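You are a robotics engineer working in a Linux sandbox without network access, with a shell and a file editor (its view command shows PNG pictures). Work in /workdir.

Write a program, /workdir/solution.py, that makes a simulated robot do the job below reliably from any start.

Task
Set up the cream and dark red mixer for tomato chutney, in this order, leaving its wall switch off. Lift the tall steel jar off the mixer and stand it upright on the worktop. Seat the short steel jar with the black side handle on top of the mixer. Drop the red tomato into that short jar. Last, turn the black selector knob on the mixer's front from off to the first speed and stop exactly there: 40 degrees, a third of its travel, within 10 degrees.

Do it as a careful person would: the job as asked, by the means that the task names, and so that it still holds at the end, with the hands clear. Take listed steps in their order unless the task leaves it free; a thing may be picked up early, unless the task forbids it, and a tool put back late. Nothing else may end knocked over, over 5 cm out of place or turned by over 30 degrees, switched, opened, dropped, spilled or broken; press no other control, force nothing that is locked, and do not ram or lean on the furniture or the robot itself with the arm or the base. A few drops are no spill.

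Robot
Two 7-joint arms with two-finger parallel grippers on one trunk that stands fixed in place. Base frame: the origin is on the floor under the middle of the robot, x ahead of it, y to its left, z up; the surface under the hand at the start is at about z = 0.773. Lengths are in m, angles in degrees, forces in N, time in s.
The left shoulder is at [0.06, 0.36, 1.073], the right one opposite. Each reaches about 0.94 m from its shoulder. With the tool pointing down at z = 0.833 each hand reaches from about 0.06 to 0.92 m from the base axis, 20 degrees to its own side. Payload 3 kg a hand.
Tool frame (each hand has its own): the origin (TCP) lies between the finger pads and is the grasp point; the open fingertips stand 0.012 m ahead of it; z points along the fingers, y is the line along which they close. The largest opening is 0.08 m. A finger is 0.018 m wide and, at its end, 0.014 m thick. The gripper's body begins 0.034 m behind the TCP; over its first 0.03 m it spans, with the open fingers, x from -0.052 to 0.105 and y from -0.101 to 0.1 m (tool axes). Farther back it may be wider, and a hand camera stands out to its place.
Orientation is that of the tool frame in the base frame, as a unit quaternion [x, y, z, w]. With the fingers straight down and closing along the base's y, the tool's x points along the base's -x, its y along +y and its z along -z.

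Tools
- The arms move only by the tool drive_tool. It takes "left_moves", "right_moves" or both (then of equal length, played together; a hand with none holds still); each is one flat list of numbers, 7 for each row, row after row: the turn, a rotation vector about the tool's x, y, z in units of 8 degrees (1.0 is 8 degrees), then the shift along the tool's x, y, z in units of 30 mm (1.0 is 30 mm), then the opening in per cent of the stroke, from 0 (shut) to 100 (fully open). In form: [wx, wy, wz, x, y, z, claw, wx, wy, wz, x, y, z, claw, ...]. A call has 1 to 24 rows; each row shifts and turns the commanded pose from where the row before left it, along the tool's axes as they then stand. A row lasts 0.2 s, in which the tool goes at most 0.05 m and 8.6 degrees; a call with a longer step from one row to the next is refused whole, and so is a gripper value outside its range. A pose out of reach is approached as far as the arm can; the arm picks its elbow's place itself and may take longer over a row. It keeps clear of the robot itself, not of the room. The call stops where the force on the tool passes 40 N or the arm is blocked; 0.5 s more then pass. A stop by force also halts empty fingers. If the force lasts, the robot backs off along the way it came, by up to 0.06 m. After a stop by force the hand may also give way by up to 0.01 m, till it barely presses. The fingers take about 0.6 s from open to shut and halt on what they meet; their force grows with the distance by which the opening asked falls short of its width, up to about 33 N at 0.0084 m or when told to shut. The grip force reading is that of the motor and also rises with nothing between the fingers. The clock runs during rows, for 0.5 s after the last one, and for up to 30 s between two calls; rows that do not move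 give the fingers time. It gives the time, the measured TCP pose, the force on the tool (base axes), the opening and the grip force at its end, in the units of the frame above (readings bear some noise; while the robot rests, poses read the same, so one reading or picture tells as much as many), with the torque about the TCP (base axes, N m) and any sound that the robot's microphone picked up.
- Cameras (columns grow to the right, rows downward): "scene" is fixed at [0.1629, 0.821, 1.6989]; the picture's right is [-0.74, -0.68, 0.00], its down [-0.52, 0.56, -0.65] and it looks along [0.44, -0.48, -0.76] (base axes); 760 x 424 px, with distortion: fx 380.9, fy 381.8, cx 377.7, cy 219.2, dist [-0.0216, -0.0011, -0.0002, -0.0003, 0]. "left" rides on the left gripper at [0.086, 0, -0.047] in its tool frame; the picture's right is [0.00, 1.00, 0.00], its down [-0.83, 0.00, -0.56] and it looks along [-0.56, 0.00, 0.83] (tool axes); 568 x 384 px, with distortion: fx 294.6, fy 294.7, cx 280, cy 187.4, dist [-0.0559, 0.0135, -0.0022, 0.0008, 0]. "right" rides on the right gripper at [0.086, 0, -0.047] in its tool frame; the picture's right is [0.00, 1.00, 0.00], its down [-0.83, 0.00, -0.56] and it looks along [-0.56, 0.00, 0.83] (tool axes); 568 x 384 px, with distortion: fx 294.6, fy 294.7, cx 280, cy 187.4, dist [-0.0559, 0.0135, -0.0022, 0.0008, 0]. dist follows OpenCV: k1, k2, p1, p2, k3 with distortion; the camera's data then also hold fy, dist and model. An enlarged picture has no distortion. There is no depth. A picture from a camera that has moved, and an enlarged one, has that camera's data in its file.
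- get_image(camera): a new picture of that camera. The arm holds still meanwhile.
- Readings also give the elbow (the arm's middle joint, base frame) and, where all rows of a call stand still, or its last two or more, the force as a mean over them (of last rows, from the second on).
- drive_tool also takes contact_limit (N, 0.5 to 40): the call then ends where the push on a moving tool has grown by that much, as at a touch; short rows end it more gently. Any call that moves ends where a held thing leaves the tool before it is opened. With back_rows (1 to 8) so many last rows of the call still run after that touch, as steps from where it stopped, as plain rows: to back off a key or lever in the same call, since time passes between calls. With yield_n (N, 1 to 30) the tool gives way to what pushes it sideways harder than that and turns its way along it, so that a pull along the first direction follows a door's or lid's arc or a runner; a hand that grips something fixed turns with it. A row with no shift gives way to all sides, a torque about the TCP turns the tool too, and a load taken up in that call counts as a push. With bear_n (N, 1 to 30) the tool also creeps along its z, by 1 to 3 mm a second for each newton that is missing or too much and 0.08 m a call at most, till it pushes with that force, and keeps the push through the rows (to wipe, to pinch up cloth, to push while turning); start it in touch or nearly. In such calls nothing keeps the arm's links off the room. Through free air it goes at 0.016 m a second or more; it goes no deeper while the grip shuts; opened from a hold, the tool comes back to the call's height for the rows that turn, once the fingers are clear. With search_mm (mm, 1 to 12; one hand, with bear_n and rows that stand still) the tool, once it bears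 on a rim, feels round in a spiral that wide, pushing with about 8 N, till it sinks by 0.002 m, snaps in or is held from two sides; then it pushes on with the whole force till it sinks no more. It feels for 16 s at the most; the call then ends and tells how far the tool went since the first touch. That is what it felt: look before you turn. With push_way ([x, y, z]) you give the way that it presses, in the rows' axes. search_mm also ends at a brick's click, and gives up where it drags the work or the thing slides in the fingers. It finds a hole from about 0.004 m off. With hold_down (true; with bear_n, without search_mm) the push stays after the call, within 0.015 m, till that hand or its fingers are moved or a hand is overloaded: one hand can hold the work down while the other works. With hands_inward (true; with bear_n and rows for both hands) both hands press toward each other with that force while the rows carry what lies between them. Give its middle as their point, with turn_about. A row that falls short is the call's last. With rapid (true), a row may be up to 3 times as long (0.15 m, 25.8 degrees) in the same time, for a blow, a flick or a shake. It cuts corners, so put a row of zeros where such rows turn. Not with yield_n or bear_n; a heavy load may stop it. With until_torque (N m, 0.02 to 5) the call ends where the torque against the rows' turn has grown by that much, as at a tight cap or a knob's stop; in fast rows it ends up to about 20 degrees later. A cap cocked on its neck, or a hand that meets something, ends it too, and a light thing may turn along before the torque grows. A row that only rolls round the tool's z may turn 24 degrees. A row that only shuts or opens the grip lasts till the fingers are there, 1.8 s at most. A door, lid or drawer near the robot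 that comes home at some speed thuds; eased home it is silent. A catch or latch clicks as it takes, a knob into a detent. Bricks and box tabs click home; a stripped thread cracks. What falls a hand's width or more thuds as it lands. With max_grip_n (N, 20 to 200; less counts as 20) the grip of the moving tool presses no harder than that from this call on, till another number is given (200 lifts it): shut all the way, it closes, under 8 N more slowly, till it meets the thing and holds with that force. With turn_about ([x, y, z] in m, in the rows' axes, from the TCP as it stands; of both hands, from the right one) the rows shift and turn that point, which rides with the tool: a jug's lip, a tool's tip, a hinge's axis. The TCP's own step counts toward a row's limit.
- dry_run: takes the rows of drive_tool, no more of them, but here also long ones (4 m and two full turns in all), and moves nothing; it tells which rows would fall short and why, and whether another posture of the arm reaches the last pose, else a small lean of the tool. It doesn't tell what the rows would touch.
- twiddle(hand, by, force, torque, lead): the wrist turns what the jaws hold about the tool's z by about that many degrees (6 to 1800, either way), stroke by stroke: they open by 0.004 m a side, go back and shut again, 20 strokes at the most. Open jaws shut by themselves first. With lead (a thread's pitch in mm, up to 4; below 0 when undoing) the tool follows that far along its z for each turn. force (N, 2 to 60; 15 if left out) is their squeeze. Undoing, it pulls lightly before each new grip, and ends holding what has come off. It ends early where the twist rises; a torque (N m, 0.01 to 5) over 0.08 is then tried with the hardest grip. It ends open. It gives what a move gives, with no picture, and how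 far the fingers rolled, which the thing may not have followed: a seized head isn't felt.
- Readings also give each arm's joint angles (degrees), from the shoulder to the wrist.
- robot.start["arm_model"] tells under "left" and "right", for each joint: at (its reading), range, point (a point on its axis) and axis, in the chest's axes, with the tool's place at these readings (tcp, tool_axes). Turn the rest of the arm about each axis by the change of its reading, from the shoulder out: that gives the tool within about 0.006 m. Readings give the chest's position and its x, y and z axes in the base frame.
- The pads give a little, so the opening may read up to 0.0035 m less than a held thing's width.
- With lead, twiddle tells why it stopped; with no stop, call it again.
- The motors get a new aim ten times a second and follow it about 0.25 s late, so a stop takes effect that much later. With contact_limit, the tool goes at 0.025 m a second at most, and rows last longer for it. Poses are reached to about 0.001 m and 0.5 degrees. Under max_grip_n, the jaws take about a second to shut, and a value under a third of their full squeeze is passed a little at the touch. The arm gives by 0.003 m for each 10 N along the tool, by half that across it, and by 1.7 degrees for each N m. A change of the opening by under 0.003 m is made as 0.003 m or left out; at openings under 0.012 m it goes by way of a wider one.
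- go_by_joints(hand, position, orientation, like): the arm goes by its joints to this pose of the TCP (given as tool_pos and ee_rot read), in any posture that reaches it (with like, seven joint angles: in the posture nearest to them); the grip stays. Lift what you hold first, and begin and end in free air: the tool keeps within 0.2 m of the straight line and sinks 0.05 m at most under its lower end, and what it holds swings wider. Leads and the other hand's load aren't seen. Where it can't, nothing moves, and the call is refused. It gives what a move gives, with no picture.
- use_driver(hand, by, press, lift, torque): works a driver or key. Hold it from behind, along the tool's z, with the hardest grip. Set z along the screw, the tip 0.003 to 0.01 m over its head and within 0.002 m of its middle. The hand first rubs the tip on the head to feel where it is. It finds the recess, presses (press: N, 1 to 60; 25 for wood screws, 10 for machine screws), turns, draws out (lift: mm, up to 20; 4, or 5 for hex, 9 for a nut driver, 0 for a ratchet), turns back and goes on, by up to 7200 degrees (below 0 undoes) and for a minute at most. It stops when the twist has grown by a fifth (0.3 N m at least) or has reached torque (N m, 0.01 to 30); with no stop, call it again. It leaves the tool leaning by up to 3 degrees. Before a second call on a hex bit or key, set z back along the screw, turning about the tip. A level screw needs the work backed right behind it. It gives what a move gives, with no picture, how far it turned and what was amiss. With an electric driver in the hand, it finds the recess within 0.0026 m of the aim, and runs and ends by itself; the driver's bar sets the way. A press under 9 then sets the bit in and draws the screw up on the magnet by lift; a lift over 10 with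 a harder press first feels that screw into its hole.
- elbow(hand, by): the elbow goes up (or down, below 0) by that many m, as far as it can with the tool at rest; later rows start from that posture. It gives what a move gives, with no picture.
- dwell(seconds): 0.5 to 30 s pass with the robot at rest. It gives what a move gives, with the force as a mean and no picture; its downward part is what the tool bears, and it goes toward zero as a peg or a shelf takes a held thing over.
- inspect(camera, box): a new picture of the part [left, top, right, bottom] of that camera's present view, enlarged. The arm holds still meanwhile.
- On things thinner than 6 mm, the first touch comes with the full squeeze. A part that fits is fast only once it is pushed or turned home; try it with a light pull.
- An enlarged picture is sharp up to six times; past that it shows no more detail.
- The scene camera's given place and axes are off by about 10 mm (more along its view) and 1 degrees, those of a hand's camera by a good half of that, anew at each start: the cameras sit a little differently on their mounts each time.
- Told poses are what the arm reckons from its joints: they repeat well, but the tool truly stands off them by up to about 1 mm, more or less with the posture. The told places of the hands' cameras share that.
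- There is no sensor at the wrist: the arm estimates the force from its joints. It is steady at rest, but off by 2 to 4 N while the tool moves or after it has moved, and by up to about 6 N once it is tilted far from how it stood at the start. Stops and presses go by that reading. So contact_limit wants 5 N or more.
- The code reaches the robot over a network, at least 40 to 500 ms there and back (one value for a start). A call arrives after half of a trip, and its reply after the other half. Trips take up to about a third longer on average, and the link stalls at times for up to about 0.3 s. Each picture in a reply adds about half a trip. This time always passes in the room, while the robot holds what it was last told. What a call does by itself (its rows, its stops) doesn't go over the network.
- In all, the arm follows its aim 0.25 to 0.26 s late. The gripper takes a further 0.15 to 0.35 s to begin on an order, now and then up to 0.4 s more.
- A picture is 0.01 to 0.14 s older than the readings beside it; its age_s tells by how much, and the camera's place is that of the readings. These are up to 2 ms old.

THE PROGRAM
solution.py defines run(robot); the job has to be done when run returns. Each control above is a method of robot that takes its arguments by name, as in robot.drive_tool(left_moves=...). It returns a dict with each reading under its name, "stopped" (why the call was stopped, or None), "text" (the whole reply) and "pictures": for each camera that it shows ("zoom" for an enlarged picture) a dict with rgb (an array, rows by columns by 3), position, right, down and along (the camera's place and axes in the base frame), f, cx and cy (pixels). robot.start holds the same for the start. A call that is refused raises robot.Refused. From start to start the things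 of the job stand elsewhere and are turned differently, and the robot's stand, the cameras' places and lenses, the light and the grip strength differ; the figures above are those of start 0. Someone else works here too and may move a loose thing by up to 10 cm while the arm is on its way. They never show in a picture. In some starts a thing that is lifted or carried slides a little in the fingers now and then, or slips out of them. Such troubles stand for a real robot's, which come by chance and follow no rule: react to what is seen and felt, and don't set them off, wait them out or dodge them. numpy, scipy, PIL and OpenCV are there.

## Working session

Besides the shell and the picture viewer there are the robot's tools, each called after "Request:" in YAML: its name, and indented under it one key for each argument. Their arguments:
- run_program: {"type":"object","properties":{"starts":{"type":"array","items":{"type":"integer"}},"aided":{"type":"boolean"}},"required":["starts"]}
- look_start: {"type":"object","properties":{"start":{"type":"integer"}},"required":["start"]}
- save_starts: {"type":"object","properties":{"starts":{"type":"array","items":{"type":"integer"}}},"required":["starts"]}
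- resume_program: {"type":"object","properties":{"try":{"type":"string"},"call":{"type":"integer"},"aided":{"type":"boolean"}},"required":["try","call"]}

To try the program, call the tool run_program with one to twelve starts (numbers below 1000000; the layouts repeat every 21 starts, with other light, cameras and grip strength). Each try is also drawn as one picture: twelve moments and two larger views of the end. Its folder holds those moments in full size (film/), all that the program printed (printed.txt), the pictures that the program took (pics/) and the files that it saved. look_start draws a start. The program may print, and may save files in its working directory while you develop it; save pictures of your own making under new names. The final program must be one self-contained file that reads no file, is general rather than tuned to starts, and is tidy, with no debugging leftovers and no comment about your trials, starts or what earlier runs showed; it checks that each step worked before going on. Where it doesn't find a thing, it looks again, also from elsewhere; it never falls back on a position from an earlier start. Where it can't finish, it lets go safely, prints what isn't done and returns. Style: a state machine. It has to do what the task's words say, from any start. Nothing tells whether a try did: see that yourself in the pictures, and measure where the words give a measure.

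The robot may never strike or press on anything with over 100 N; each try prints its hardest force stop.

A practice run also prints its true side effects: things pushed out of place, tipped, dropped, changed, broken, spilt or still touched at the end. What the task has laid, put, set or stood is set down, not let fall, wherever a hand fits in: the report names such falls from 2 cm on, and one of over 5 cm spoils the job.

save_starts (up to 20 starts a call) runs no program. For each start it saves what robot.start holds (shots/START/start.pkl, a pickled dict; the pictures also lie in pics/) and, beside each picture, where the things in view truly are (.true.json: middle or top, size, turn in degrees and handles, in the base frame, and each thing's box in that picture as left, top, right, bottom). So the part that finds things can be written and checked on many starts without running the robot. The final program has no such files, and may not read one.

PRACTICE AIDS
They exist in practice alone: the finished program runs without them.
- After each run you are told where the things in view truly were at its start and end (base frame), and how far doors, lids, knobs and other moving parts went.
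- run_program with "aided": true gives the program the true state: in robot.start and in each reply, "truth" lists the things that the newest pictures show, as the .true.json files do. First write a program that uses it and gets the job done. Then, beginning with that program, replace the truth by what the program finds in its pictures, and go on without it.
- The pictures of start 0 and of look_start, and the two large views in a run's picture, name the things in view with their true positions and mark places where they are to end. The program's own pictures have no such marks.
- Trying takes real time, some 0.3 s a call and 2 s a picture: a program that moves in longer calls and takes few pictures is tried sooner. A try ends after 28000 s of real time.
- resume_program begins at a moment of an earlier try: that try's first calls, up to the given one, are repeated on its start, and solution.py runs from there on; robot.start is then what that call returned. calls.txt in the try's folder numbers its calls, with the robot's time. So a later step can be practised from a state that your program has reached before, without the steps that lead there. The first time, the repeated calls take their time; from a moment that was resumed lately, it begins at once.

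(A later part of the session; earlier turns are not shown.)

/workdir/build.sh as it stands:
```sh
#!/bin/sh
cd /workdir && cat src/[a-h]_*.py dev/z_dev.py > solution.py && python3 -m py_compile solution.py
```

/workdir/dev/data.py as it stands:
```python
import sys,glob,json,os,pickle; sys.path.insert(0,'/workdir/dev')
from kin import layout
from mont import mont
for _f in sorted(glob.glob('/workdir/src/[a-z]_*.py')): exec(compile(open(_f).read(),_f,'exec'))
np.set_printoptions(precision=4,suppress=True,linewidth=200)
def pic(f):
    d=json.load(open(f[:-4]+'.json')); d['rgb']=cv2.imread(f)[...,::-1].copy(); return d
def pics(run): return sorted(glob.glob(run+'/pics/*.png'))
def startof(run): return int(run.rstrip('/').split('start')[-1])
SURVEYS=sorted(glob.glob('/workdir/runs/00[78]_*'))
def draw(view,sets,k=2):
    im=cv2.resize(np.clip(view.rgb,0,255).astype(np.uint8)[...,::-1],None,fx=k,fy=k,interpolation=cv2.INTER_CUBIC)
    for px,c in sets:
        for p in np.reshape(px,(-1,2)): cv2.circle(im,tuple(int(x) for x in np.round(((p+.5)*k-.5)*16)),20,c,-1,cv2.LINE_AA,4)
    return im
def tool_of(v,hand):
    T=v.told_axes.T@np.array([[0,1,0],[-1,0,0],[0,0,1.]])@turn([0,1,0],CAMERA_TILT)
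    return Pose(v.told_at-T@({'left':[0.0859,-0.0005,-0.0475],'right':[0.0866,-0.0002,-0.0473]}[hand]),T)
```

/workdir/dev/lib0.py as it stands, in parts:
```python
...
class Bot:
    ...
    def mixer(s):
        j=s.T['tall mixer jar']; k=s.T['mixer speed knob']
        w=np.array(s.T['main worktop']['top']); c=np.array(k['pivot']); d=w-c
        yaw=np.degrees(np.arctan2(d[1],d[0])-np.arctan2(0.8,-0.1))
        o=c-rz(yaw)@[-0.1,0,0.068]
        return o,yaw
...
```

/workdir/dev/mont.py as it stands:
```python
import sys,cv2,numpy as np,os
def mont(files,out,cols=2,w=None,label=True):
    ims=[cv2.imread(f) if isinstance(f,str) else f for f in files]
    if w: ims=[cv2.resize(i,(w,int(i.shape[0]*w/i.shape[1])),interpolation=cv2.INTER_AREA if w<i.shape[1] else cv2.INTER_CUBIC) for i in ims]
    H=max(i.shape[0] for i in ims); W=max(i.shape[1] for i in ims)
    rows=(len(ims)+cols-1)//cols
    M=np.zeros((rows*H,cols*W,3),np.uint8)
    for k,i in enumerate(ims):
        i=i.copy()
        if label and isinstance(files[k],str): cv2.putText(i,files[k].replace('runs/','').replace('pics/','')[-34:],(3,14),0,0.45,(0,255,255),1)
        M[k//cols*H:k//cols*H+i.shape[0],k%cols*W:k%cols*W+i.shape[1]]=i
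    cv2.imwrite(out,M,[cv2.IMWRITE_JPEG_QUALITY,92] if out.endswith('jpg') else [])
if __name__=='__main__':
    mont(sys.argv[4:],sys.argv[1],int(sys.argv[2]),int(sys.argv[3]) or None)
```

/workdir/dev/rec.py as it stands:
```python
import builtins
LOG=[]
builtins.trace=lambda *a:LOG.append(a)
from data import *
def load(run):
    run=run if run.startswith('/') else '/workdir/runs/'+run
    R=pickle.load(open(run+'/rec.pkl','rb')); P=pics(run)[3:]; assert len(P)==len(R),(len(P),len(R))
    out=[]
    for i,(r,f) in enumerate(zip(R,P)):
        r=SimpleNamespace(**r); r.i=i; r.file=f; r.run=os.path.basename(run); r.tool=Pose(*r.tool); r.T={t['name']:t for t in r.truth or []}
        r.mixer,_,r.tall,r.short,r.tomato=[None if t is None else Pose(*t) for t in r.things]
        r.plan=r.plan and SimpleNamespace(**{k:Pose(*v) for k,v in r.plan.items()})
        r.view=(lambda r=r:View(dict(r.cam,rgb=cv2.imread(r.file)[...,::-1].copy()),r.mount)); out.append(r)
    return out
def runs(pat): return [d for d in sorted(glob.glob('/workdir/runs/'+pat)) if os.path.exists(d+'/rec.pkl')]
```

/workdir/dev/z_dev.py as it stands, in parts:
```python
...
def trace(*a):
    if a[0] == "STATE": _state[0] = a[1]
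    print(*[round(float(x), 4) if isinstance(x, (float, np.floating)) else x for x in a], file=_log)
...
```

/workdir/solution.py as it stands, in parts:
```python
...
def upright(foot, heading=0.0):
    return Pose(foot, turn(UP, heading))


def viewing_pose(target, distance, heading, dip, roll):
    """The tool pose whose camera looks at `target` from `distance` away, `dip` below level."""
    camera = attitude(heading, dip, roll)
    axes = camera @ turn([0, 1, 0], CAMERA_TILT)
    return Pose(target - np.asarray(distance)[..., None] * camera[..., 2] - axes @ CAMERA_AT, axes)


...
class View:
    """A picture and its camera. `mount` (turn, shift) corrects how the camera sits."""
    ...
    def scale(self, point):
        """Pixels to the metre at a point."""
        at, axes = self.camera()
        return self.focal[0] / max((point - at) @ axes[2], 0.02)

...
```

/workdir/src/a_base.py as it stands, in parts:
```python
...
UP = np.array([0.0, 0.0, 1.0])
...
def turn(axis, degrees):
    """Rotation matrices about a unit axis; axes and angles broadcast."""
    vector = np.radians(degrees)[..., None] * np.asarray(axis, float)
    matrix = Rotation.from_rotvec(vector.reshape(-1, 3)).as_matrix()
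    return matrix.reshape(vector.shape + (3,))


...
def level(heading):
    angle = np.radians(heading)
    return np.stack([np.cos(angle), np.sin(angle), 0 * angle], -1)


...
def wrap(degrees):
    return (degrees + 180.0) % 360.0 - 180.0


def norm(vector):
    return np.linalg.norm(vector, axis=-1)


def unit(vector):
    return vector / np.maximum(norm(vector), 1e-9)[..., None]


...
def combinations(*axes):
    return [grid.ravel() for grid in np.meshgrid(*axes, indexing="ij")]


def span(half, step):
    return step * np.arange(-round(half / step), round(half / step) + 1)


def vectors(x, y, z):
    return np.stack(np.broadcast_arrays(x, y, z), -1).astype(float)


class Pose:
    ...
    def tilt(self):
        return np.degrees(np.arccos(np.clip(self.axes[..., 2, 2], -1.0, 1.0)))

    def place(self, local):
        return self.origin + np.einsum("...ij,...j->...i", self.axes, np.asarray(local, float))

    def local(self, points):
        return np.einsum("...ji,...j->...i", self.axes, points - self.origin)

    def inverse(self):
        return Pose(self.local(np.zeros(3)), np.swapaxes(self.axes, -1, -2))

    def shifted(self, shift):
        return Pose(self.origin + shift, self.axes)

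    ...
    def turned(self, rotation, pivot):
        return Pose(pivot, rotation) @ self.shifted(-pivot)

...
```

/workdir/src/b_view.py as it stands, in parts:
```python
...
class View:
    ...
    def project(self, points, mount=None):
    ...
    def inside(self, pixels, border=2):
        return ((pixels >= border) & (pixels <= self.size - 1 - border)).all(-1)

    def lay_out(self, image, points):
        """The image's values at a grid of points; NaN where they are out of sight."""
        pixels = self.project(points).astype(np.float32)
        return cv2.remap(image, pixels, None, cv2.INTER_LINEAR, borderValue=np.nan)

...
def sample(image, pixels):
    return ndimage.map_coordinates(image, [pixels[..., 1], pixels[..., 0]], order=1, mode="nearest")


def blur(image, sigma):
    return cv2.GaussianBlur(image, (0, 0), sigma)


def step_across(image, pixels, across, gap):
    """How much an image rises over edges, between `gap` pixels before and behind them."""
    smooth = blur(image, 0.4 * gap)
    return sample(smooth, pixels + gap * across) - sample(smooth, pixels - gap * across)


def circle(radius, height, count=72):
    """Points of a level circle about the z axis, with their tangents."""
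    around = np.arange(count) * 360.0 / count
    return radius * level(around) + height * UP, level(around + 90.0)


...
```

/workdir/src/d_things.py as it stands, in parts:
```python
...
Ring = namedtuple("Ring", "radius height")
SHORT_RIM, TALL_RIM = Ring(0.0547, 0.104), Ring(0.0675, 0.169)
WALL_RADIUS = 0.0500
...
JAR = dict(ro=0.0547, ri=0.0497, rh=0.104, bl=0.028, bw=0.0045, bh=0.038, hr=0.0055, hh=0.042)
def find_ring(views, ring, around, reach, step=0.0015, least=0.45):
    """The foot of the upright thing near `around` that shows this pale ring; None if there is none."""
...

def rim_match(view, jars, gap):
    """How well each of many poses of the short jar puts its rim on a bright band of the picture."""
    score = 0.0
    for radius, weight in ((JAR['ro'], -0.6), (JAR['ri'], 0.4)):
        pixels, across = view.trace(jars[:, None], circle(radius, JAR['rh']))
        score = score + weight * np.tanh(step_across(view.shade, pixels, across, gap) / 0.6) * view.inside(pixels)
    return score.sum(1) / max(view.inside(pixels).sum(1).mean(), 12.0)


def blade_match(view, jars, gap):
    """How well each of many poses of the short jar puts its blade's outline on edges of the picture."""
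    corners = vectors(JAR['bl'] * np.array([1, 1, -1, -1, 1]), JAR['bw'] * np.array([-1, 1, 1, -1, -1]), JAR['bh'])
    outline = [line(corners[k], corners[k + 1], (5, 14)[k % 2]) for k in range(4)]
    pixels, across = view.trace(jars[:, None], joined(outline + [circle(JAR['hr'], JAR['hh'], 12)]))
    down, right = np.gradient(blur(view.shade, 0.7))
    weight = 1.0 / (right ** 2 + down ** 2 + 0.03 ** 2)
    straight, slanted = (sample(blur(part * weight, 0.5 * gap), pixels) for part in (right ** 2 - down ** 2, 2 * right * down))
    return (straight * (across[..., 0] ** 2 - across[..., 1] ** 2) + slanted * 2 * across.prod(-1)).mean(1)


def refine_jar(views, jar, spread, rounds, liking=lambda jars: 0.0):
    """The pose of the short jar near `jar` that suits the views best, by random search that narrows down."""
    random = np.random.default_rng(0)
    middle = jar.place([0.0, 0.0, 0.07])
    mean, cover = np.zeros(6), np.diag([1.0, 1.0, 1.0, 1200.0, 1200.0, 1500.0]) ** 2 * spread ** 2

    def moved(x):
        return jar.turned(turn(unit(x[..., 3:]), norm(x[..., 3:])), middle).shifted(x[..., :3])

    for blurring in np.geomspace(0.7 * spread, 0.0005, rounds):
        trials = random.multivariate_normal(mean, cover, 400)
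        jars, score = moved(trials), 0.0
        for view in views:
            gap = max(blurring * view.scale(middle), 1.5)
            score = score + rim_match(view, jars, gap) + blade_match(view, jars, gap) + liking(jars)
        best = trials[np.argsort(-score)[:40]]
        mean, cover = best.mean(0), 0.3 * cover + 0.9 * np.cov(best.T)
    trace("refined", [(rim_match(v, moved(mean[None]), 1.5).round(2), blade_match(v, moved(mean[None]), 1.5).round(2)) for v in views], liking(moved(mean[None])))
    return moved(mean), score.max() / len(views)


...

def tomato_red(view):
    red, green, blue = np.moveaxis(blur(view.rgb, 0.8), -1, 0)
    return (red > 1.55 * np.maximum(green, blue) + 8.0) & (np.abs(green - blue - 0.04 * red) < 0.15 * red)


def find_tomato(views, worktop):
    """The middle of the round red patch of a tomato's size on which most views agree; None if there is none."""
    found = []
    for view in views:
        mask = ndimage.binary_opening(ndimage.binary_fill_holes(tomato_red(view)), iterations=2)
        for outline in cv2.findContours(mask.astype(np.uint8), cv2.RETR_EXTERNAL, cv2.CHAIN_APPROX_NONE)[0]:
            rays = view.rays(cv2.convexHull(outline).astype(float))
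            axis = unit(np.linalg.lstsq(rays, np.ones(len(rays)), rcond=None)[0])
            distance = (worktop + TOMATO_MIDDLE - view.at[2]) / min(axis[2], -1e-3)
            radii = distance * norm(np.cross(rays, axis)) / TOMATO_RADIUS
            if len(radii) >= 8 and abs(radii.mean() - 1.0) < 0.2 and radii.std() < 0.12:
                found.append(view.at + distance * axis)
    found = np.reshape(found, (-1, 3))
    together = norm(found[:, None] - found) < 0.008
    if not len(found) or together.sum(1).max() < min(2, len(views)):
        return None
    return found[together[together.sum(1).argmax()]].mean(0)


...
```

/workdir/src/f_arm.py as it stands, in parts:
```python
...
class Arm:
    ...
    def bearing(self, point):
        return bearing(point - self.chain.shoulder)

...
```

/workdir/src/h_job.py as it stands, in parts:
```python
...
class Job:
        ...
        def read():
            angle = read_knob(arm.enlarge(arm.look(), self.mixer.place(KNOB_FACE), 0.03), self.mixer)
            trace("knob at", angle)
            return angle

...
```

View /tmp/m.jpg

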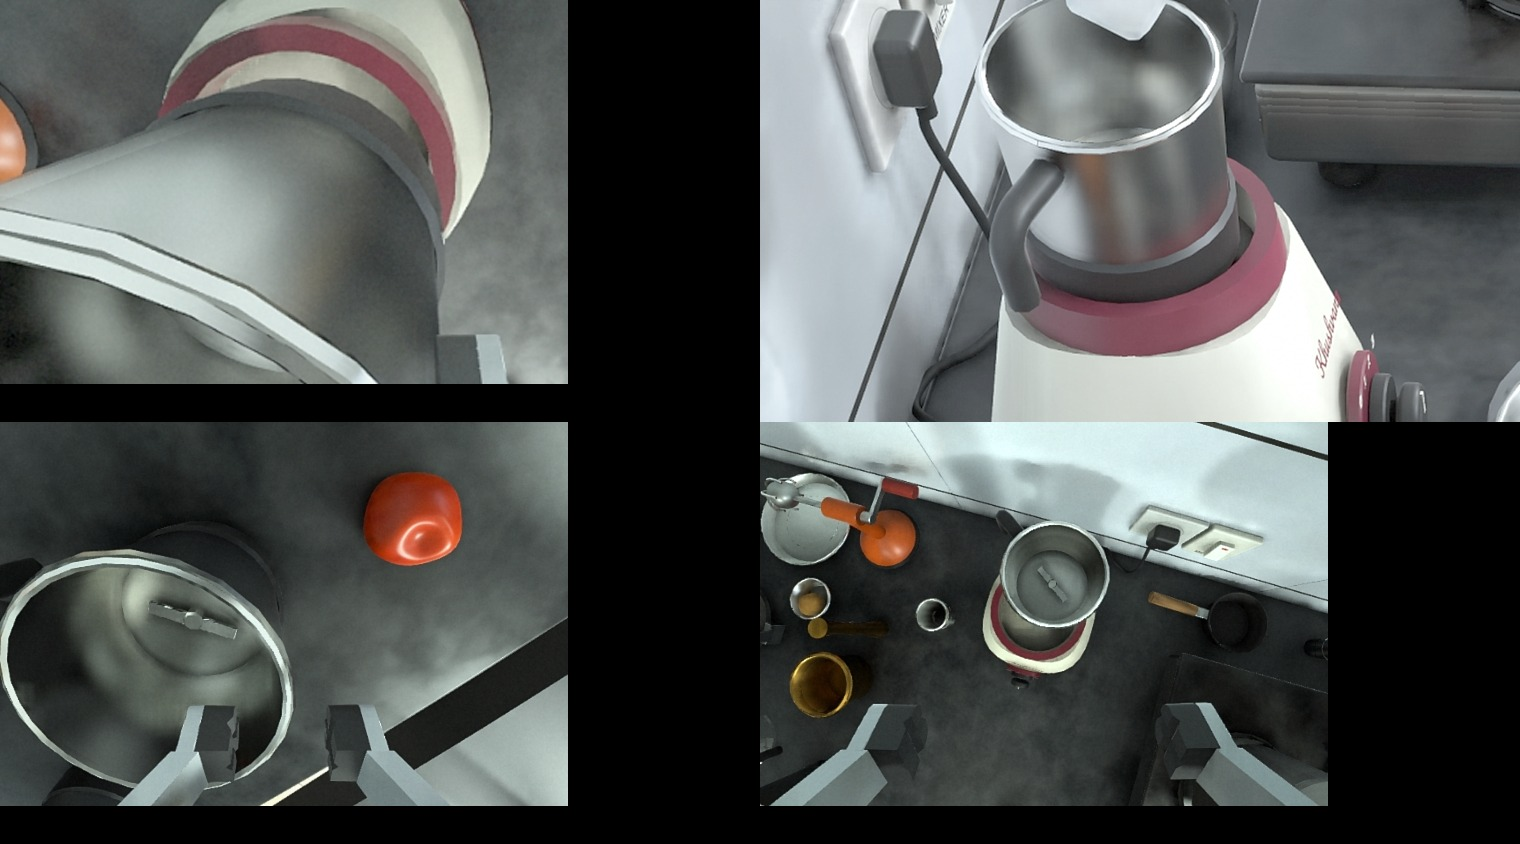

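```bash
cd /workdir && python3 - <<'E'
p='src/d_things.py'; s=open(p).read()
a=s.index('def rim_match'); b=s.index('def tomato_red')
s=s[:a]+'''def rim_match(view, jars, gap):
    """How well each of many poses of the short jar puts its rolled rim on a bright band of the picture."""
    points, tangents = circle(JAR['r'], JAR['h'])
    bead, along = jars[:, None].place(points), tangents @ np.swapaxes(jars.axes, 1, 2)
    side = JAR['t'] * unit(np.cross(along, view.at - bead))
    outer, inner = view.project(bead + side), view.project(bead - side)
    steps = step_across(view.shade, np.array([outer, inner]), unit(outer - inner), gap)
    seen = view.inside(outer) & view.inside(inner)
    return (np.tensordot([-0.6, 0.4], np.tanh(steps / 0.8), 1) * seen).sum(1) / (seen.sum(1) + 2.0)


def foot_match(view, jars, gap):
    """How well each of many poses of the short jar puts its foot on the border between black and the mixer."""
    spokes, tangents = circle(1.0, 0.0)
    camera = jars.local(view.at).mean(0)
    bottom, top = JAR['fb'] * spokes, JAR['ft'] * spokes + JAR['fh'] * UP
    facing = (np.cross(tangents, top - bottom) * (camera - top)).sum(1, keepdims=True) > 0
    near = spokes @ level(bearing(camera)) > 0.7
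    pixels, across = view.trace(jars[:, None], (np.where(facing, bottom, top)[near], tangents[near]))
    light = np.log(np.clip(view.rgb[..., 0] + view.red, 30.0, 140.0))
    return np.tanh(step_across(light, pixels, across, gap) / 0.8).mean(1)


def refine_jar(match, jar, spread, rounds):
    """The best pose near `jar` and its score, by a random search that narrows down; `match` takes poses and a blur."""
    random = np.random.default_rng(0)
    middle = jar.place([0.0, 0.0, 0.07])
    mean, cover = np.zeros(6), np.diag([1.0, 1.0, 1.0, 1200.0, 1200.0, 0.0]) ** 2 * spread ** 2

    def moved(x):
        return jar.turned(turn(unit(x[..., 3:]), norm(x[..., 3:])), middle).shifted(x[..., :3])

    for gap in np.geomspace(5.0, 1.5, rounds):
        trials = random.multivariate_normal(mean, cover, 400)
        score = match(moved(trials), gap)
        best = trials[np.argsort(-score)[:40]]
        mean, cover = best.mean(0), 0.3 * cover + 0.9 * np.cov(best.T)
    return moved(mean), score.max()


def fit_held_jar(view, tool, guess):
    """The pose of the short jar over the mixer, where it may have slid and swung in the fingers; None if unseen."""
    def pinched(jars):
        wall = norm(jars.local(tool.origin)[..., :2]) - WALL_RADIUS
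        return -0.02 * ((wall / 0.002) ** 2 + (jars.axes[..., 2] @ tool.axes[:, 1] / 0.06) ** 2)

    def match(jars, gap):
        return rim_match(view, jars, 1.5 * gap) + foot_match(view, jars, gap) + pinched(jars)

    jars = guess.shifted(vectors(*combinations(span(0.033, 0.0015), span(0.033, 0.0015)), 0.0))
    jar = jars[foot_match(view, jars, 3.0).argmax()]
    edge = jar.origin + JAR['fb'] * level(bearing(view.at - jar.origin))
    depth, swing, lean = combinations(span(0.021, 0.003), span(24, 1), span(8, 1))
    jars = jar.turned(turn(tool.axes[:, 1], swing) @ turn(unit(np.cross(tool.axes[:, 1], UP)), lean), edge)
    jars = jars.shifted(depth[:, None] * unit(edge - view.at))
    jars = jars[np.argsort(-pinched(jars))[:4000]]
    jar, score = refine_jar(match, jars[match(jars, 5.0).argmax()], 0.0015, 14)
    trace("fit", score, rim_match(view, jar[None], 2.25), foot_match(view, jar[None], 1.5), pinched(jar))
    return jar if score > 0.6 else None


'''+s[b:]
import re
s=re.sub(r"JAR = dict\(.*\)","JAR = dict(r=0.0522, h=0.103, t=0.0022, fb=0.050, ft=0.052, fh=0.03)",s)
open(p,'w').write(s)
E
cat > dev/t_dims.py <<'E'
from rec import *
from scipy.optimize import minimize
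R=load('023_start1'); Q=load('022_start1')
D=[(r.view(),R[24].short) for r in (R[22],R[23],Q[22])]+[(r.view(),R[24].short) for r in R[17:22]]
def f(x):
    JAR.update(r=x[0]/1e3,h=x[1]/1e3,t=x[2]/1e3)
    return -sum(rim_match(v,j.shifted([x[3]/1e3,x[4]/1e3,0])[None],1.5)[0] for v,j in D)/len(D)
x=np.array([52.2,103,2.2,0,0]); r=minimize(f,x,method='Nelder-Mead',options=dict(initial_simplex=np.r_[[x],x+np.eye(5)*.7],maxfev=300)); print(r.x,r.fun); f(r.x)
j=R[24].short.shifted([r.x[3]/1e3,r.x[4]/1e3,0]); print(j.origin, R[23].T['small mixer jar'], R[24].mixer.origin)
v=R[23].view(); v.rgb=255*(v.rgb/255)**.5
ims=[draw(v,[(v.project(j.place(circle(*c)[0])),(0,0,255)) for c in ((.05,0),(.052,.03))],3)[240:700,300:950]]
held=R[24].plan.grip.inverse()@R[24].short
for r in R[26:41:2]:
    if r.state!='seat_short_jar': continue
    v=r.view(); LOG.clear(); j=fit_held_jar(v,r.tool,r.tool@held); T=r.T['small mixer jar']
    print(r.i,LOG[-1][1:],None if j is None else (((j.place([.0265,0,.0525])-T['centre'])*1000).round(1),j.tilt.round(1),T['tilt'],j.local(r.tool.origin)[2].round(4)))
    if j and len(ims)<4: ims.append(draw(v,[(v.project(j.place(circle(*c)[0])),(0,0,255)) for c in ((.05,0),(.052,.03),(JAR['r'],JAR['h']))],1.6)[100:560,:650])
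mont(ims,'/tmp/m.jpg',2)
E
python3 dev/t_dims.py
```

```text
[ 52.9569 104.169    1.9613   0.497    0.351 ] -0.6676866354819315
[0.4586 0.0248 0.7694] {'name': 'small mixer jar', 'centre': [0.481, 0.034, 0.822], 'size': [0.156, 0.103, 0.105], 'yaw': 24.0, 'tilt': 0, 'foot_top_z': [0.769, 0.875]} [ 0.8168 -0.0756  0.7694]
26 (np.float64(0.9446367696826788), array([0.3909]), array([0.5921], dtype=float32), np.float64(-0.0416863157421445)) (array([ 5. , -0. ,  0.9]), np.float64(3.2), 4, np.float64(0.0754))
28 (np.float64(0.9402667833729977), array([0.5115]), array([0.4641], dtype=float32), np.float64(-0.035427474735950114)) (array([ 6.4, -1. ,  3.8]), np.float64(6.4), 7, np.float64(0.0743))
30 (np.float64(0.8976234615438005), array([0.4016]), array([0.5349], dtype=float32), np.float64(-0.04774048422672045)) (array([ 4.5, -0.7,  2.5]), np.float64(6.9), 7, np.float64(0.0751))
32 (np.float64(1.0062620141825223), array([0.4352]), array([0.6225], dtype=float32), np.float64(-0.05584166958881611)) (array([ 4.2, -0.8,  2.6]), np.float64(6.6), 7, np.float64(0.074))
34 (np.float64(0.9005252003545737), array([0.2513]), array([0.6745], dtype=float32), np.float64(-0.030677957485936016)) (array([  0.7,   3. , -11. ]), np.float64(10.9), 7, np.float64(0.087))
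```

View /tmp/m.jpg

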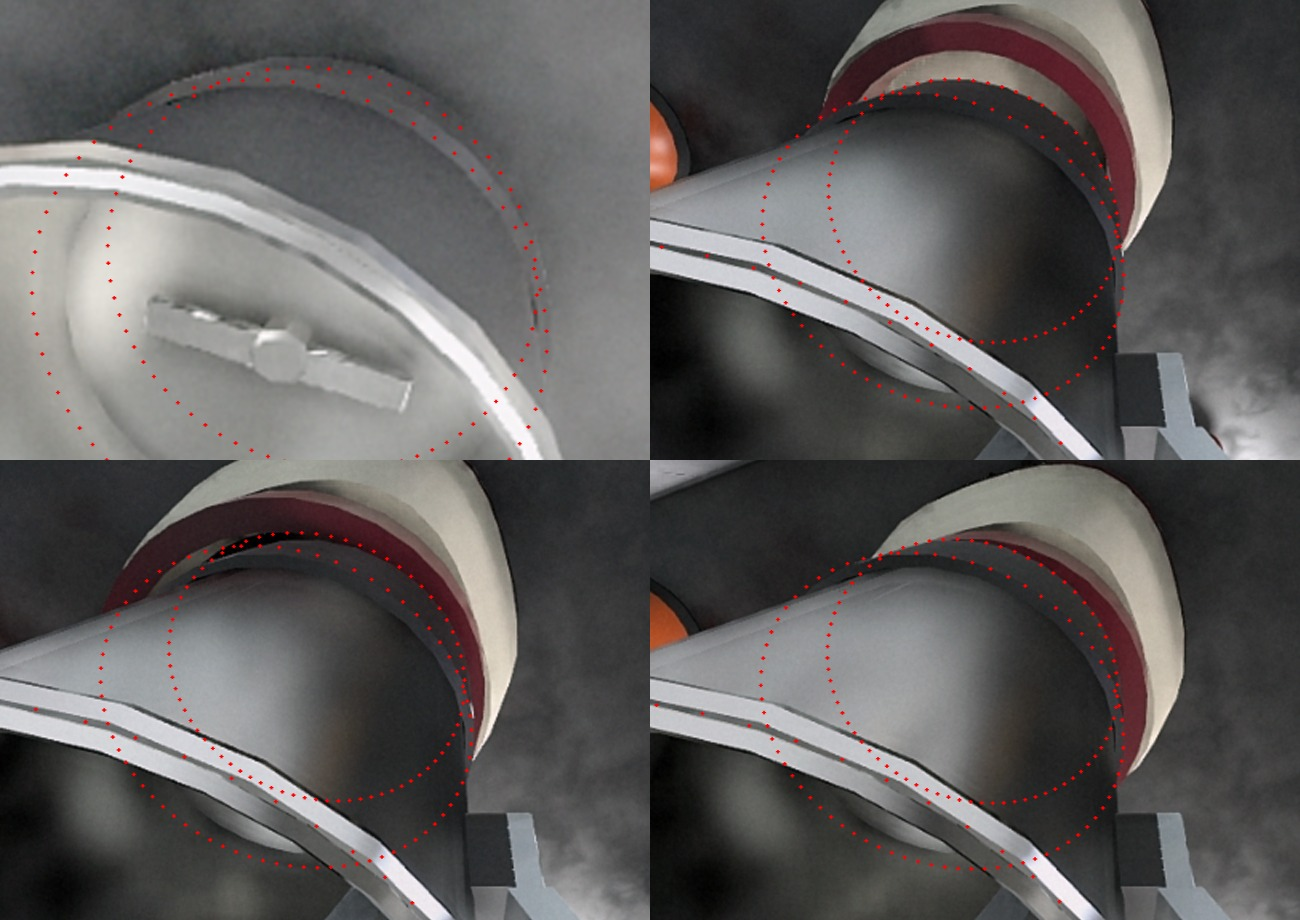

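```bash
cd /workdir && sed -n 86,91p runs/023_start1/calls.txt | cut -c1-100; ./build.sh && cat >> solution.py <<'E'
def run(robot):
    m=upright([0.8168,-0.0756,0.7694],-3.3)
    for head,dist in ((-62,.42),(-42,.5)):
        P=m.place([0,0,.25]); g=viewing_pose(P,dist,head,12.0,0.0)
        robot.go_by_joints(hand='left',position=g.origin.tolist(),orientation=Rotation.from_matrix(np.array(g.axes)).as_quat().tolist(),like=[0,20,0,100,0,30,0])
        v=View(robot.get_image(camera='left')['pictures']['left'],np.zeros(6)); u=v.project(P); k=.09*v.scale(P)
        robot.inspect(camera='left',box=[int(x) for x in (*(u-k),*(u+k))])
E
```

```text
86 140.2 s drive_tool
87 141.1 s drive_tool
88 142.7 s drive_tool
89 143.5 s drive_tool
90 143.6 s get_image
91 146.0 s drive_tool
```

Request:
resume_program:
  try: "023_start1"
  call: 89
  aided: true

```text
start 1: the program ran to its end; ended at 151 s after 6 calls; force stops 0; side effects: dry jar is still touched; picture: runs/024_start1/film.png
truly, at the start (base frame, m): tall mixer jar middle [0.841, -0.077, 1.015], turned -3.0 degrees; main worktop top [0.663, 0.735, 0.77], turned -3.0 degrees; small mixer jar middle [0.481, 0.034, 0.822], turned 24.0 degrees; mixer jar seat top [0.817, -0.075, 0.929], turned -3.0 degrees; ripe tomato middle [0.407, -0.101, 0.788], turned 14.0 degrees; mixer speed knob middle [0.705, -0.069, 0.837], turned to 0.0 degrees (shut 0.0, open 120.0); tall mixer jar lid middle [0.817, -0.075, 1.121], turned -3.0 degrees; pressure cooker lid middle [0.541, -0.407, 1.065], turned 147.0 degrees; pressure cooker middle [0.551, -0.413, 0.967], turned 147.0 degrees; puri press lid middle [0.661, 0.407, 0.893], turned to 110.0 degrees (shut 0.0, open 110.0); mixer grinder middle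 [0.817, -0.075, 0.86], turned -93.0 degrees; kadhi ladle middle [0.965, 0.357, 1.244], turned -93.0 degrees
truly, at the end (base frame, m): tall mixer jar middle [0.414, 0.283, 0.855], turned 38.0 degrees; main worktop top [0.663, 0.735, 0.77], turned -3.0 degrees; small mixer jar middle [0.842, -0.062, 1.004], turned 52.0 degrees; mixer jar seat top [0.817, -0.075, 0.929], turned -3.0 degrees; ripe tomato middle [0.407, -0.101, 0.788], turned 14.0 degrees; mixer speed knob middle [0.705, -0.069, 0.837], turned to 0.0 degrees (shut 0.0, open 120.0); mixer coupler middle [0.817, -0.075, 0.934], turned to 0.0 degrees (shut 0.0, open 360.0); mixer grinder middle [0.817, -0.075, 0.86], turned -93.0 degrees; mixer wall switch middle [0.956, -0.304, 0.949], turned to -11.0 degrees (shut -11.0, open 11.0); tall mixer jar lid middle [0.395, 0.268, 0.961], turned 38.0 degrees; mixer grinder cord middle [0.95, -0.179, 0.805]; peppercorn cup middle [0.778, 0.107, 0.807], turned 2.0 degrees; puri press lid middle [0.661, 0.407, 0.893], turned to 110.0 degrees (shut 0.0, open 110.0); brass mortar middle [0.616, 0.267, 0.812], turned -3.0 degrees; brass pestle middle [0.724, 0.23, 0.857], turned -3.0 degrees; tempering pan middle [0.889, -0.382, 0.799], turned 87.0 degrees
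truly, parts that move: mixer speed knob turns from 0 (shut) to 120 (open) degrees: 0 at the start, 0 to 0 on the way, 0 at the end; puri press lid turns from 0 (shut) to 110 (open) degrees: 110 at the start, 110 to 110 on the way, 110 at the end; mixer wall switch turns from -11 (shut) to 11 (open) degrees: -11 at the start, -11 to -11 on the way, -11 at the end; top ladle drawer slides from 0 (shut) to 430 (open) mm: 0 at the start, 0 to 0 on the way, 0 at the end; middle ladle drawer slides from 0 (shut) to 430 (open) mm: 48 at the start, 48 to 48 on the way, 48 at the end; mixer coupler turns from 0 (shut) to 360 (open) degrees: 0 at the start, 0 to 0 on the way, 0 at the end
```

```bash
cd /workdir && ls runs | tail -1; python3 dev/mont.py /tmp/m.jpg 2 760 $(ls runs/024_start1/pics/*zoom.png | tail -2)
```

```text
024_start1
```

View /tmp/m.jpg

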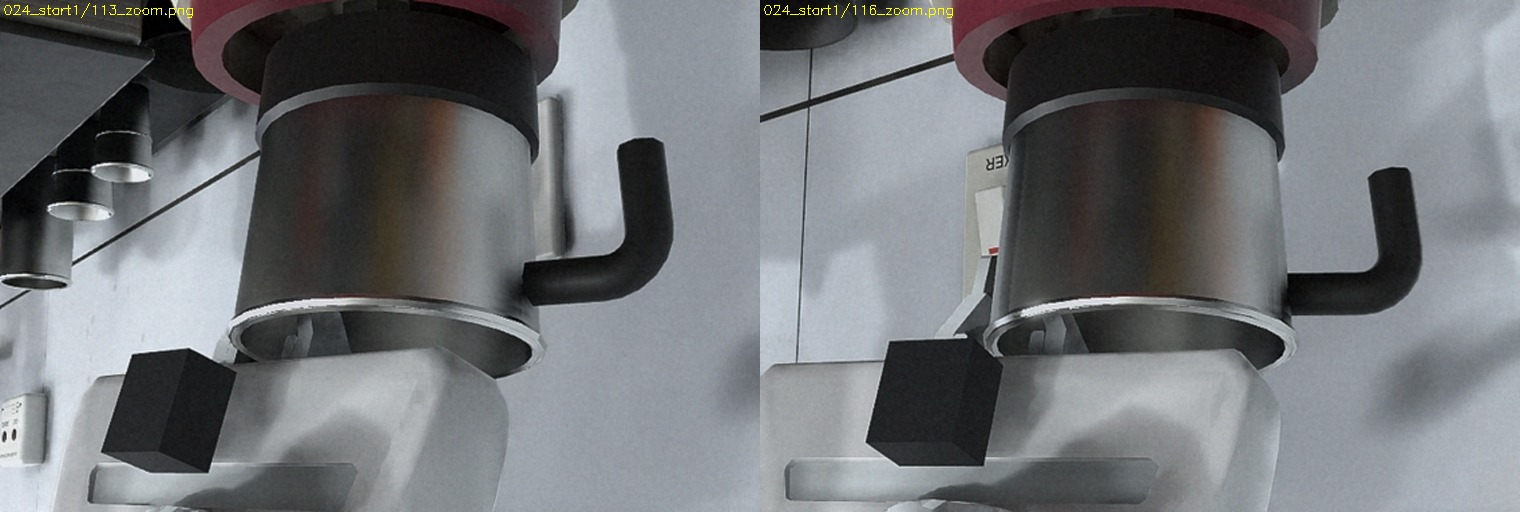

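```bash
cd /workdir && python3 - <<'E'
p='src/d_things.py'; s=open(p).read()
a=s.index("    points, tangents = circle(JAR['r'], JAR['h'])"); b=s.index('def foot_match')
s=s[:a]+'''    camera = jars.local(view.at).mean(0)
    bead, tangents = circle(JAR['r'], JAR['h'])
    outline = bead + JAR['t'] * unit(np.cross(tangents, camera - bead))
    score = 0.0
    for edge, weight in (((outline, tangents), -0.6), (circle(JAR['ri'], JAR['hi']), 0.4)):
        pixels, across = view.trace(jars[:, None], edge)
        seen = view.inside(pixels)
        steps = np.tanh(step_across(view.shade, pixels, across, gap) / 0.8)
        score = score + weight * (steps * seen).sum(1) / (seen.sum(1) + 2.0)
    return score


'''+s[b:]
import re
s=re.sub(r"JAR = dict\(.*\)","JAR = dict(r=0.0529, h=0.104, t=0.002, ri=0.0485, hi=0.105, fb=0.050, ft=0.051, fh=0.03)",s)
open(p,'w').write(s)
E
cat > dev/t_dims.py <<'E'
from rec import *
from scipy.optimize import minimize
R=load('023_start1'); Q=load('022_start1')
j=R[24].short.shifted([.0005,.00035,0])
ims=[]
for r in (R[22],R[23]):
    v=r.view(); rr=np.arange(.044,.060,.0001)[::-1,None,None]; a=np.arange(0,360,.25)
    P=j.origin+rr*level(a+bearing(v.at-j.origin))+.105*UP
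    im=np.stack([np.nan_to_num(v.lay_out(np.ascontiguousarray(v.rgb[...,k]),P)) for k in (2,1,0)],-1); im=(255*(np.clip(im,0,255)/255)**.7).astype(np.uint8)
    for q in (.0485,.0515,.055): im[int(round((.0599-q)/.0001)),::12]=(0,0,255)
    ims.append(im)
mont(ims,'/tmp/m.jpg',1)
E
python3 dev/t_dims.py
```

```text
(no output)
```

View /tmp/m.jpg

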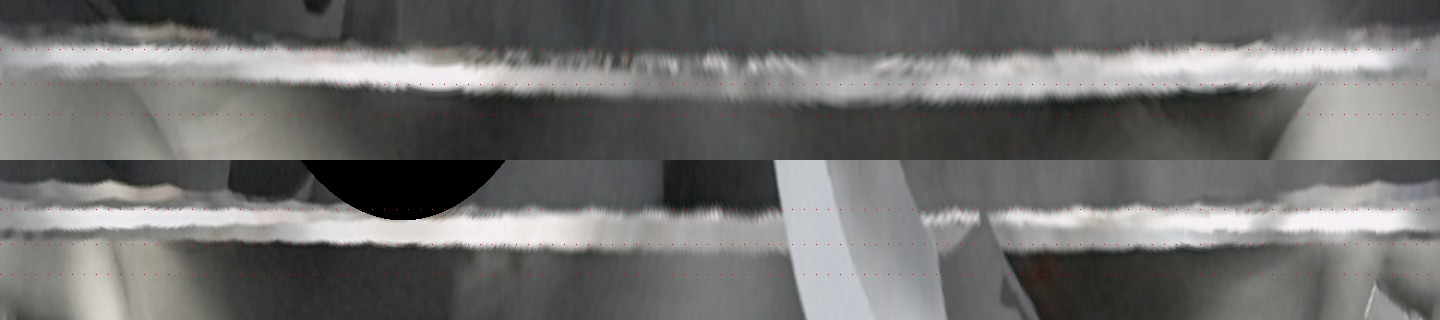

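```bash
cd /workdir && python3 - <<'E'
p='src/d_things.py'; s=open(p).read()
a=s.index("    camera = jars.local(view.at).mean(0)\n    bead,"); b=s.index("        seen = view.inside(pixels)\n")
s=s[:a]+'''    score = 0.0
    for radius, weight in ((JAR['ro'], -0.55), (JAR['ri'], 0.45)):
        pixels, across = view.trace(jars[:, None], circle(radius, SHORT_RIM.height))
'''+s[b:]
import re
s=re.sub(r"JAR = dict\(.*\)","JAR = dict(ro=0.055, ri=0.051, fb=0.050, ft=0.051, fh=0.03)",s)
s=s.replace("Ring(0.0547, 0.104)","Ring(0.055, 0.105)")
open(p,'w').write(s)
E
cat > dev/t_held.py <<'E'
from rec import *
ims=[]; E=[]
for run in sum([runs(a) for a in sys.argv[1:]],[]):
    R=load(run); held=None
    for r in R:
        if r.state=='take_short_jar' and r.width<.01: held=r.plan.grip.inverse()@r.short; n=0
        if r.state!='seat_short_jar' or n>5: continue
        n+=1; v=r.view(); LOG.clear(); j=fit_held_jar(v,r.tool,r.tool@held); T=r.T.get('small mixer jar')
        print(r.run,r.i,'p%.0f'%(r.tool.tilt-90),np.hstack(LOG[-1][1:]).round(2),None if j is None else 'foot %s tilt %.1f grip %.4f'%((1000*r.mixer.local(j.origin)).round(1),j.tilt,j.local(r.tool.origin)[2]), '' if not(j and T) else 'err %s true tilt %d'%(((j.place([.0245,0,.0525])-T['centre'])*1000).round(1),T['tilt']))
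        if j and n in (1,3): ims.append(draw(v,[(v.project(j.place(circle(*c)[0])),(0,0,255)) for c in ((JAR['fb'],0),(JAR['ft'],JAR['fh']),(JAR['ro'],.105),(JAR['ri'],.105))],1))
mont(ims[:9],'/tmp/m.jpg',3)
E
python3 dev/t_held.py 023_start1; python3 - <<'E'
import sys; sys.path.insert(0,'/workdir/dev')
from rec import *
R=load('023_start1')
for r in R[22:24]:
    v=r.view(); t=np.ptp(v.rgb,axis=2)/(v.rgb.max(2)+20); print(sample(t,v.project(r.short.place(circle(.05,.105,24)[0]))).round(2)); LOG.clear(); find_ring([v],SHORT_RIM,r.short,(.015,.015)); print(LOG, rim_match(v,R[24].short[None],3.))
E
```

```text
023_start1 26 p80 [ 0.83  0.3   0.55 -0.02] foot [ -1.1  -5.9 204.5] tilt 5.5 grip 0.0878 err [ -1.    1.2 -11.6] true tilt 4
023_start1 27 p76 [ 0.74  0.31  0.45 -0.03] foot [ -1.7 -13.  186.3] tilt 9.5 grip 0.0857 err [ -0.2  -0.1 -10.6] true tilt 8
023_start1 28 p76 [ 0.68  0.3   0.48 -0.09] foot [  5.4 -10.4 195.9] tilt 2.8 grip 0.0629 err [ 8.6 -5.4 16.9] true tilt 7
023_start1 29 p76 [ 0.76  0.29  0.49 -0.02] foot [  0.9 -10.  188.3] tilt 9.8 grip 0.0872 err [ -0.7  -0.1 -11.6] true tilt 7
023_start1 30 p73 [ 0.8   0.32  0.5  -0.02] foot [ 17.3  -6.8 196.3] tilt 10.6 grip 0.0871 err [ 0.4  0.4 -9.7] true tilt 7
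023_start1 31 p73 [ 0.77  0.28  0.51 -0.02] foot [ 16.8  -8.4 170.8] tilt 10.5 grip 0.0872 err [ -0.1   0.1 -11.3] true tilt 7
[0.05 0.04 0.07 0.03 0.01 0.01 0.01 0.02 0.01 0.02 0.02 0.03 0.08 0.05 0.05 0.05 0.03 0.04 0.04 0.05 0.05 0.08 0.07 0.02]
[('ring', 0.055, 0.87)] [0.6998]
[0.04 0.05 0.02 0.03 0.02 0.02 0.01 0.06 0.04 0.02 0.03 0.06 0.06 0.04 0.05 0.02 0.04 0.03 0.04 0.07 0.1  0.03 0.04 0.03]
[('ring', 0.055, 0.58)] [0.5353]
```

```bash
cd /workdir && python3 - <<'E'
import sys; sys.path.insert(0,'/workdir/dev')
from rec import *
R=load('023_start1'); ims=[]
for r,j,crop in ((R[24],R[24].short.shifted([-.001,.001,.001]),np.s_[540:1152,:950]),(R[23],R[24].short.shifted([.0005,.00035,0]),np.s_[330:942,:950])):
    v=r.view(); v.rgb=255*(v.rgb/255)**.7
    ims.append(draw(v,[(v.project(j.place(circle(*c)[0])),col) for c,col in (((.055,.105),(0,0,255)),((.051,.105),(255,0,0)))],3)[crop])
mont(ims,'/tmp/m.jpg',2)
E
```

```text
(no output)
```

View /tmp/m.jpg

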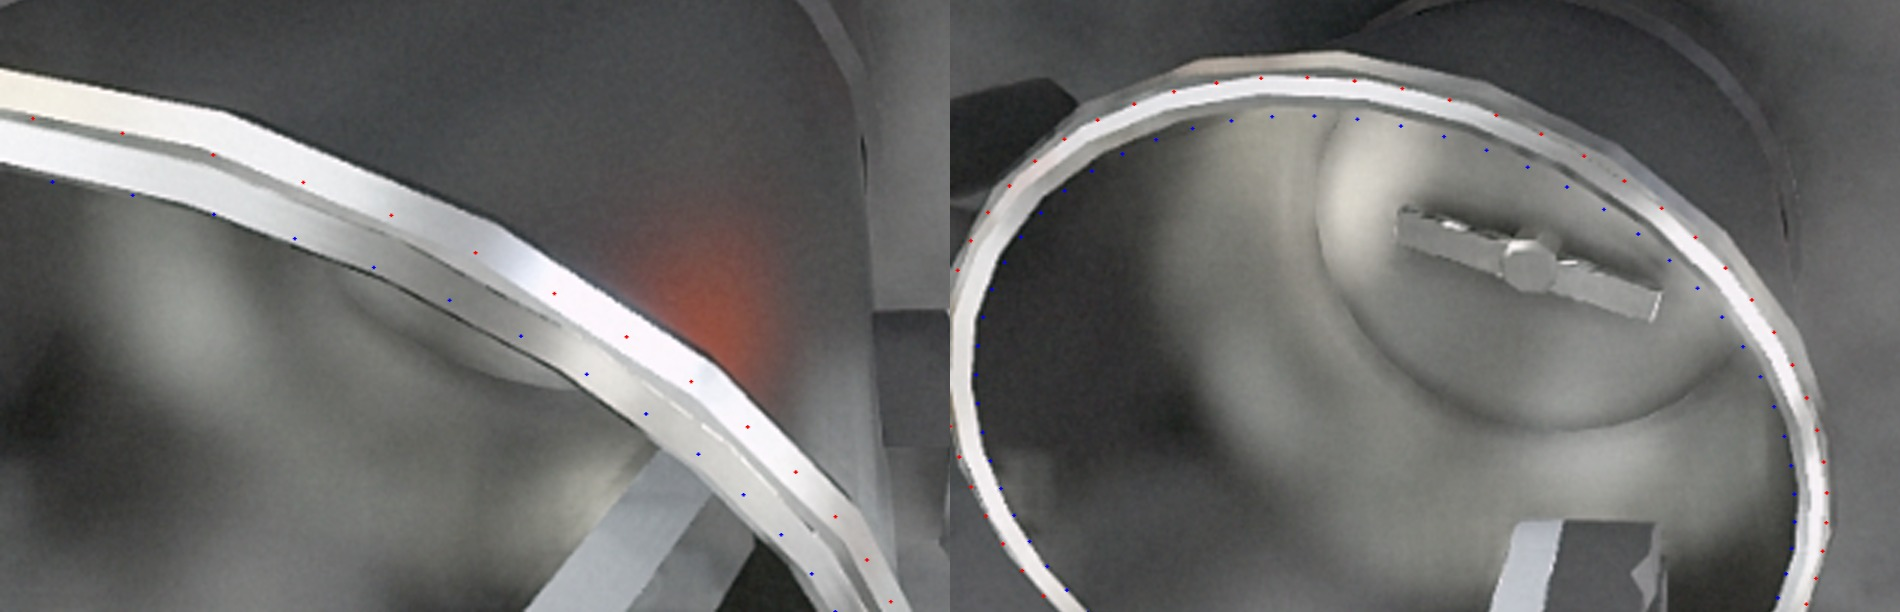

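```bash
cd /workdir && python3 - <<'E'
p='src/d_things.py'; s=open(p).read()
a=s.index('def rim_match'); b=s.index('def refine_jar')
s=s[:a]+'''def outline(camera, if_facing, if_averted):
    """The outline of a band between two rings, as seen from `camera` in the band's own axes."""
    (first, tangents), (second, _) = circle(*if_facing), circle(*if_averted)
    outward = np.cross(tangents, second - first) * (if_averted.height - if_facing.height)
    return np.where((outward * (camera - first)).sum(1, keepdims=True) > 0, first, second), tangents


def rim_match(view, jars, gap):
    """How well each of many poses of the short jar puts its rolled rim on a bright band of the picture."""
    camera = jars.local(view.at).mean(0)
    outer = outline(camera, Ring(JAR['ro'], JAR['lo']), Ring(JAR['ro'], JAR['hi']))
    inner = outline(camera, Ring(JAR['ri'], JAR['hi']), Ring(JAR['ri'], JAR['li']))
    score = 0.0
    for edge, weight in ((outer, -0.55), (inner, 0.45)):
        pixels, across = view.trace(jars[:, None], edge)
        seen = view.inside(pixels)
        steps = np.tanh(step_across(view.shade, pixels, across, gap) / 0.5)
        score = score + weight * (steps * seen).sum(1) / (seen.sum(1) + 2.0)
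    return score


def foot_match(view, jars, gap):
    """How well each of many poses of the short jar puts its foot on the border between black and the mixer."""
    camera = jars.local(view.at).mean(0)
    points, tangents = outline(camera, Ring(JAR['fb'], 0.0), Ring(JAR['ft'], JAR['fh']))
    near = np.abs(wrap(bearing(points) - bearing(camera))) < 45.0
    pixels, across = view.trace(jars[:, None], (points[near], tangents[near]))
    light = np.log(np.clip(view.rgb[..., 0] + view.red, 30.0, 140.0))
    return np.tanh(step_across(light, pixels, across, gap) / 0.8).mean(1)


'''+s[b:]
import re
s=re.sub(r"JAR = dict\(.*\)","JAR = dict(ro=0.055, ri=0.0515, lo=0.102, li=0.104, hi=0.105, fb=0.050, ft=0.051, fh=0.03)",s)
s=s.replace("for outline in cv2.find","for contour in cv2.find").replace("cv2.convexHull(outline)","cv2.convexHull(contour)")
open(p,'w').write(s)
E
python3 dev/t_held.py 023_start1
```

```text
023_start1 26 p80 [ 1.17  0.64  0.57 -0.04] foot [ -0.6  -7.9 214.8] tilt 4.5 grip 0.0771 err [ 2.3 -1.1 -2. ] true tilt 4
023_start1 27 p76 [ 1.07  0.64  0.47 -0.03] foot [ -0.8 -13.3 196.2] tilt 8.4 grip 0.0762 err [ 2.2 -1.  -0.8] true tilt 8
023_start1 28 p76 [ 1.06  0.62  0.46 -0.02] foot [  4.3 -10.2 181. ] tilt 7.6 grip 0.0761 err [ 4.4 -1.6  1.3] true tilt 7
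023_start1 29 p76 [ 1.12  0.64  0.52 -0.04] foot [  1.3 -10.8 198.9] tilt 7.9 grip 0.0765 err [ 2.1 -1.4 -1.3] true tilt 7
023_start1 30 p73 [ 1.07  0.58  0.52 -0.03] foot [ 17.   -8.  204.2] tilt 8.5 grip 0.0786 err [ 2.4 -0.6 -2.2] true tilt 7
023_start1 31 p73 [ 1.1   0.59  0.52 -0.04] foot [ 16.7  -9.7 179.6] tilt 8.4 grip 0.0781 err [ 2.  -1.2 -2.9] true tilt 7
```

```bash
cd /workdir && sed -i 's/fb=0.050, ft=0.051, fh=0.03/fb=0.052, ft=0.0525, fh=0.03/' src/d_things.py && python3 dev/t_held.py 023_start1 && echo "MOST_ATTEMPTS = 3" >> dev/z_dev.py && ./build.sh
```

```text
023_start1 26 p80 [ 1.21  0.63  0.61 -0.03] foot [ -1.8  -5.9 215.7] tilt 3.6 grip 0.0768 err [ 1.7  0.1 -0.9] true tilt 4
023_start1 27 p76 [ 1.08  0.63  0.47 -0.03] foot [ -2.7 -11.7 196.3] tilt 7.6 grip 0.0762 err [ 1.1  0.1 -0.6] true tilt 8
023_start1 28 p76 [ 1.09  0.63  0.47 -0.02] foot [  2.6  -8.6 181.6] tilt 6.5 grip 0.0757 err [ 3.6 -0.7  2.1] true tilt 7
023_start1 29 p76 [ 0.95  0.45  0.52 -0.02] foot [ -0.4  -8.8 194.8] tilt 8.1 grip 0.0805 err [ 0.   0.6 -5.3] true tilt 7
023_start1 30 p73 [ 1.15  0.64  0.54 -0.03] foot [ 15.3  -6.6 207.5] tilt 6.6 grip 0.0759 err [ 1.8 -0.5  1.4] true tilt 7
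023_start1 31 p73 [ 1.12  0.63  0.51 -0.03] foot [ 15.2  -8.2 181.3] tilt 7.0 grip 0.0768 err [ 1.3 -0.6 -0.9] true tilt 7
```

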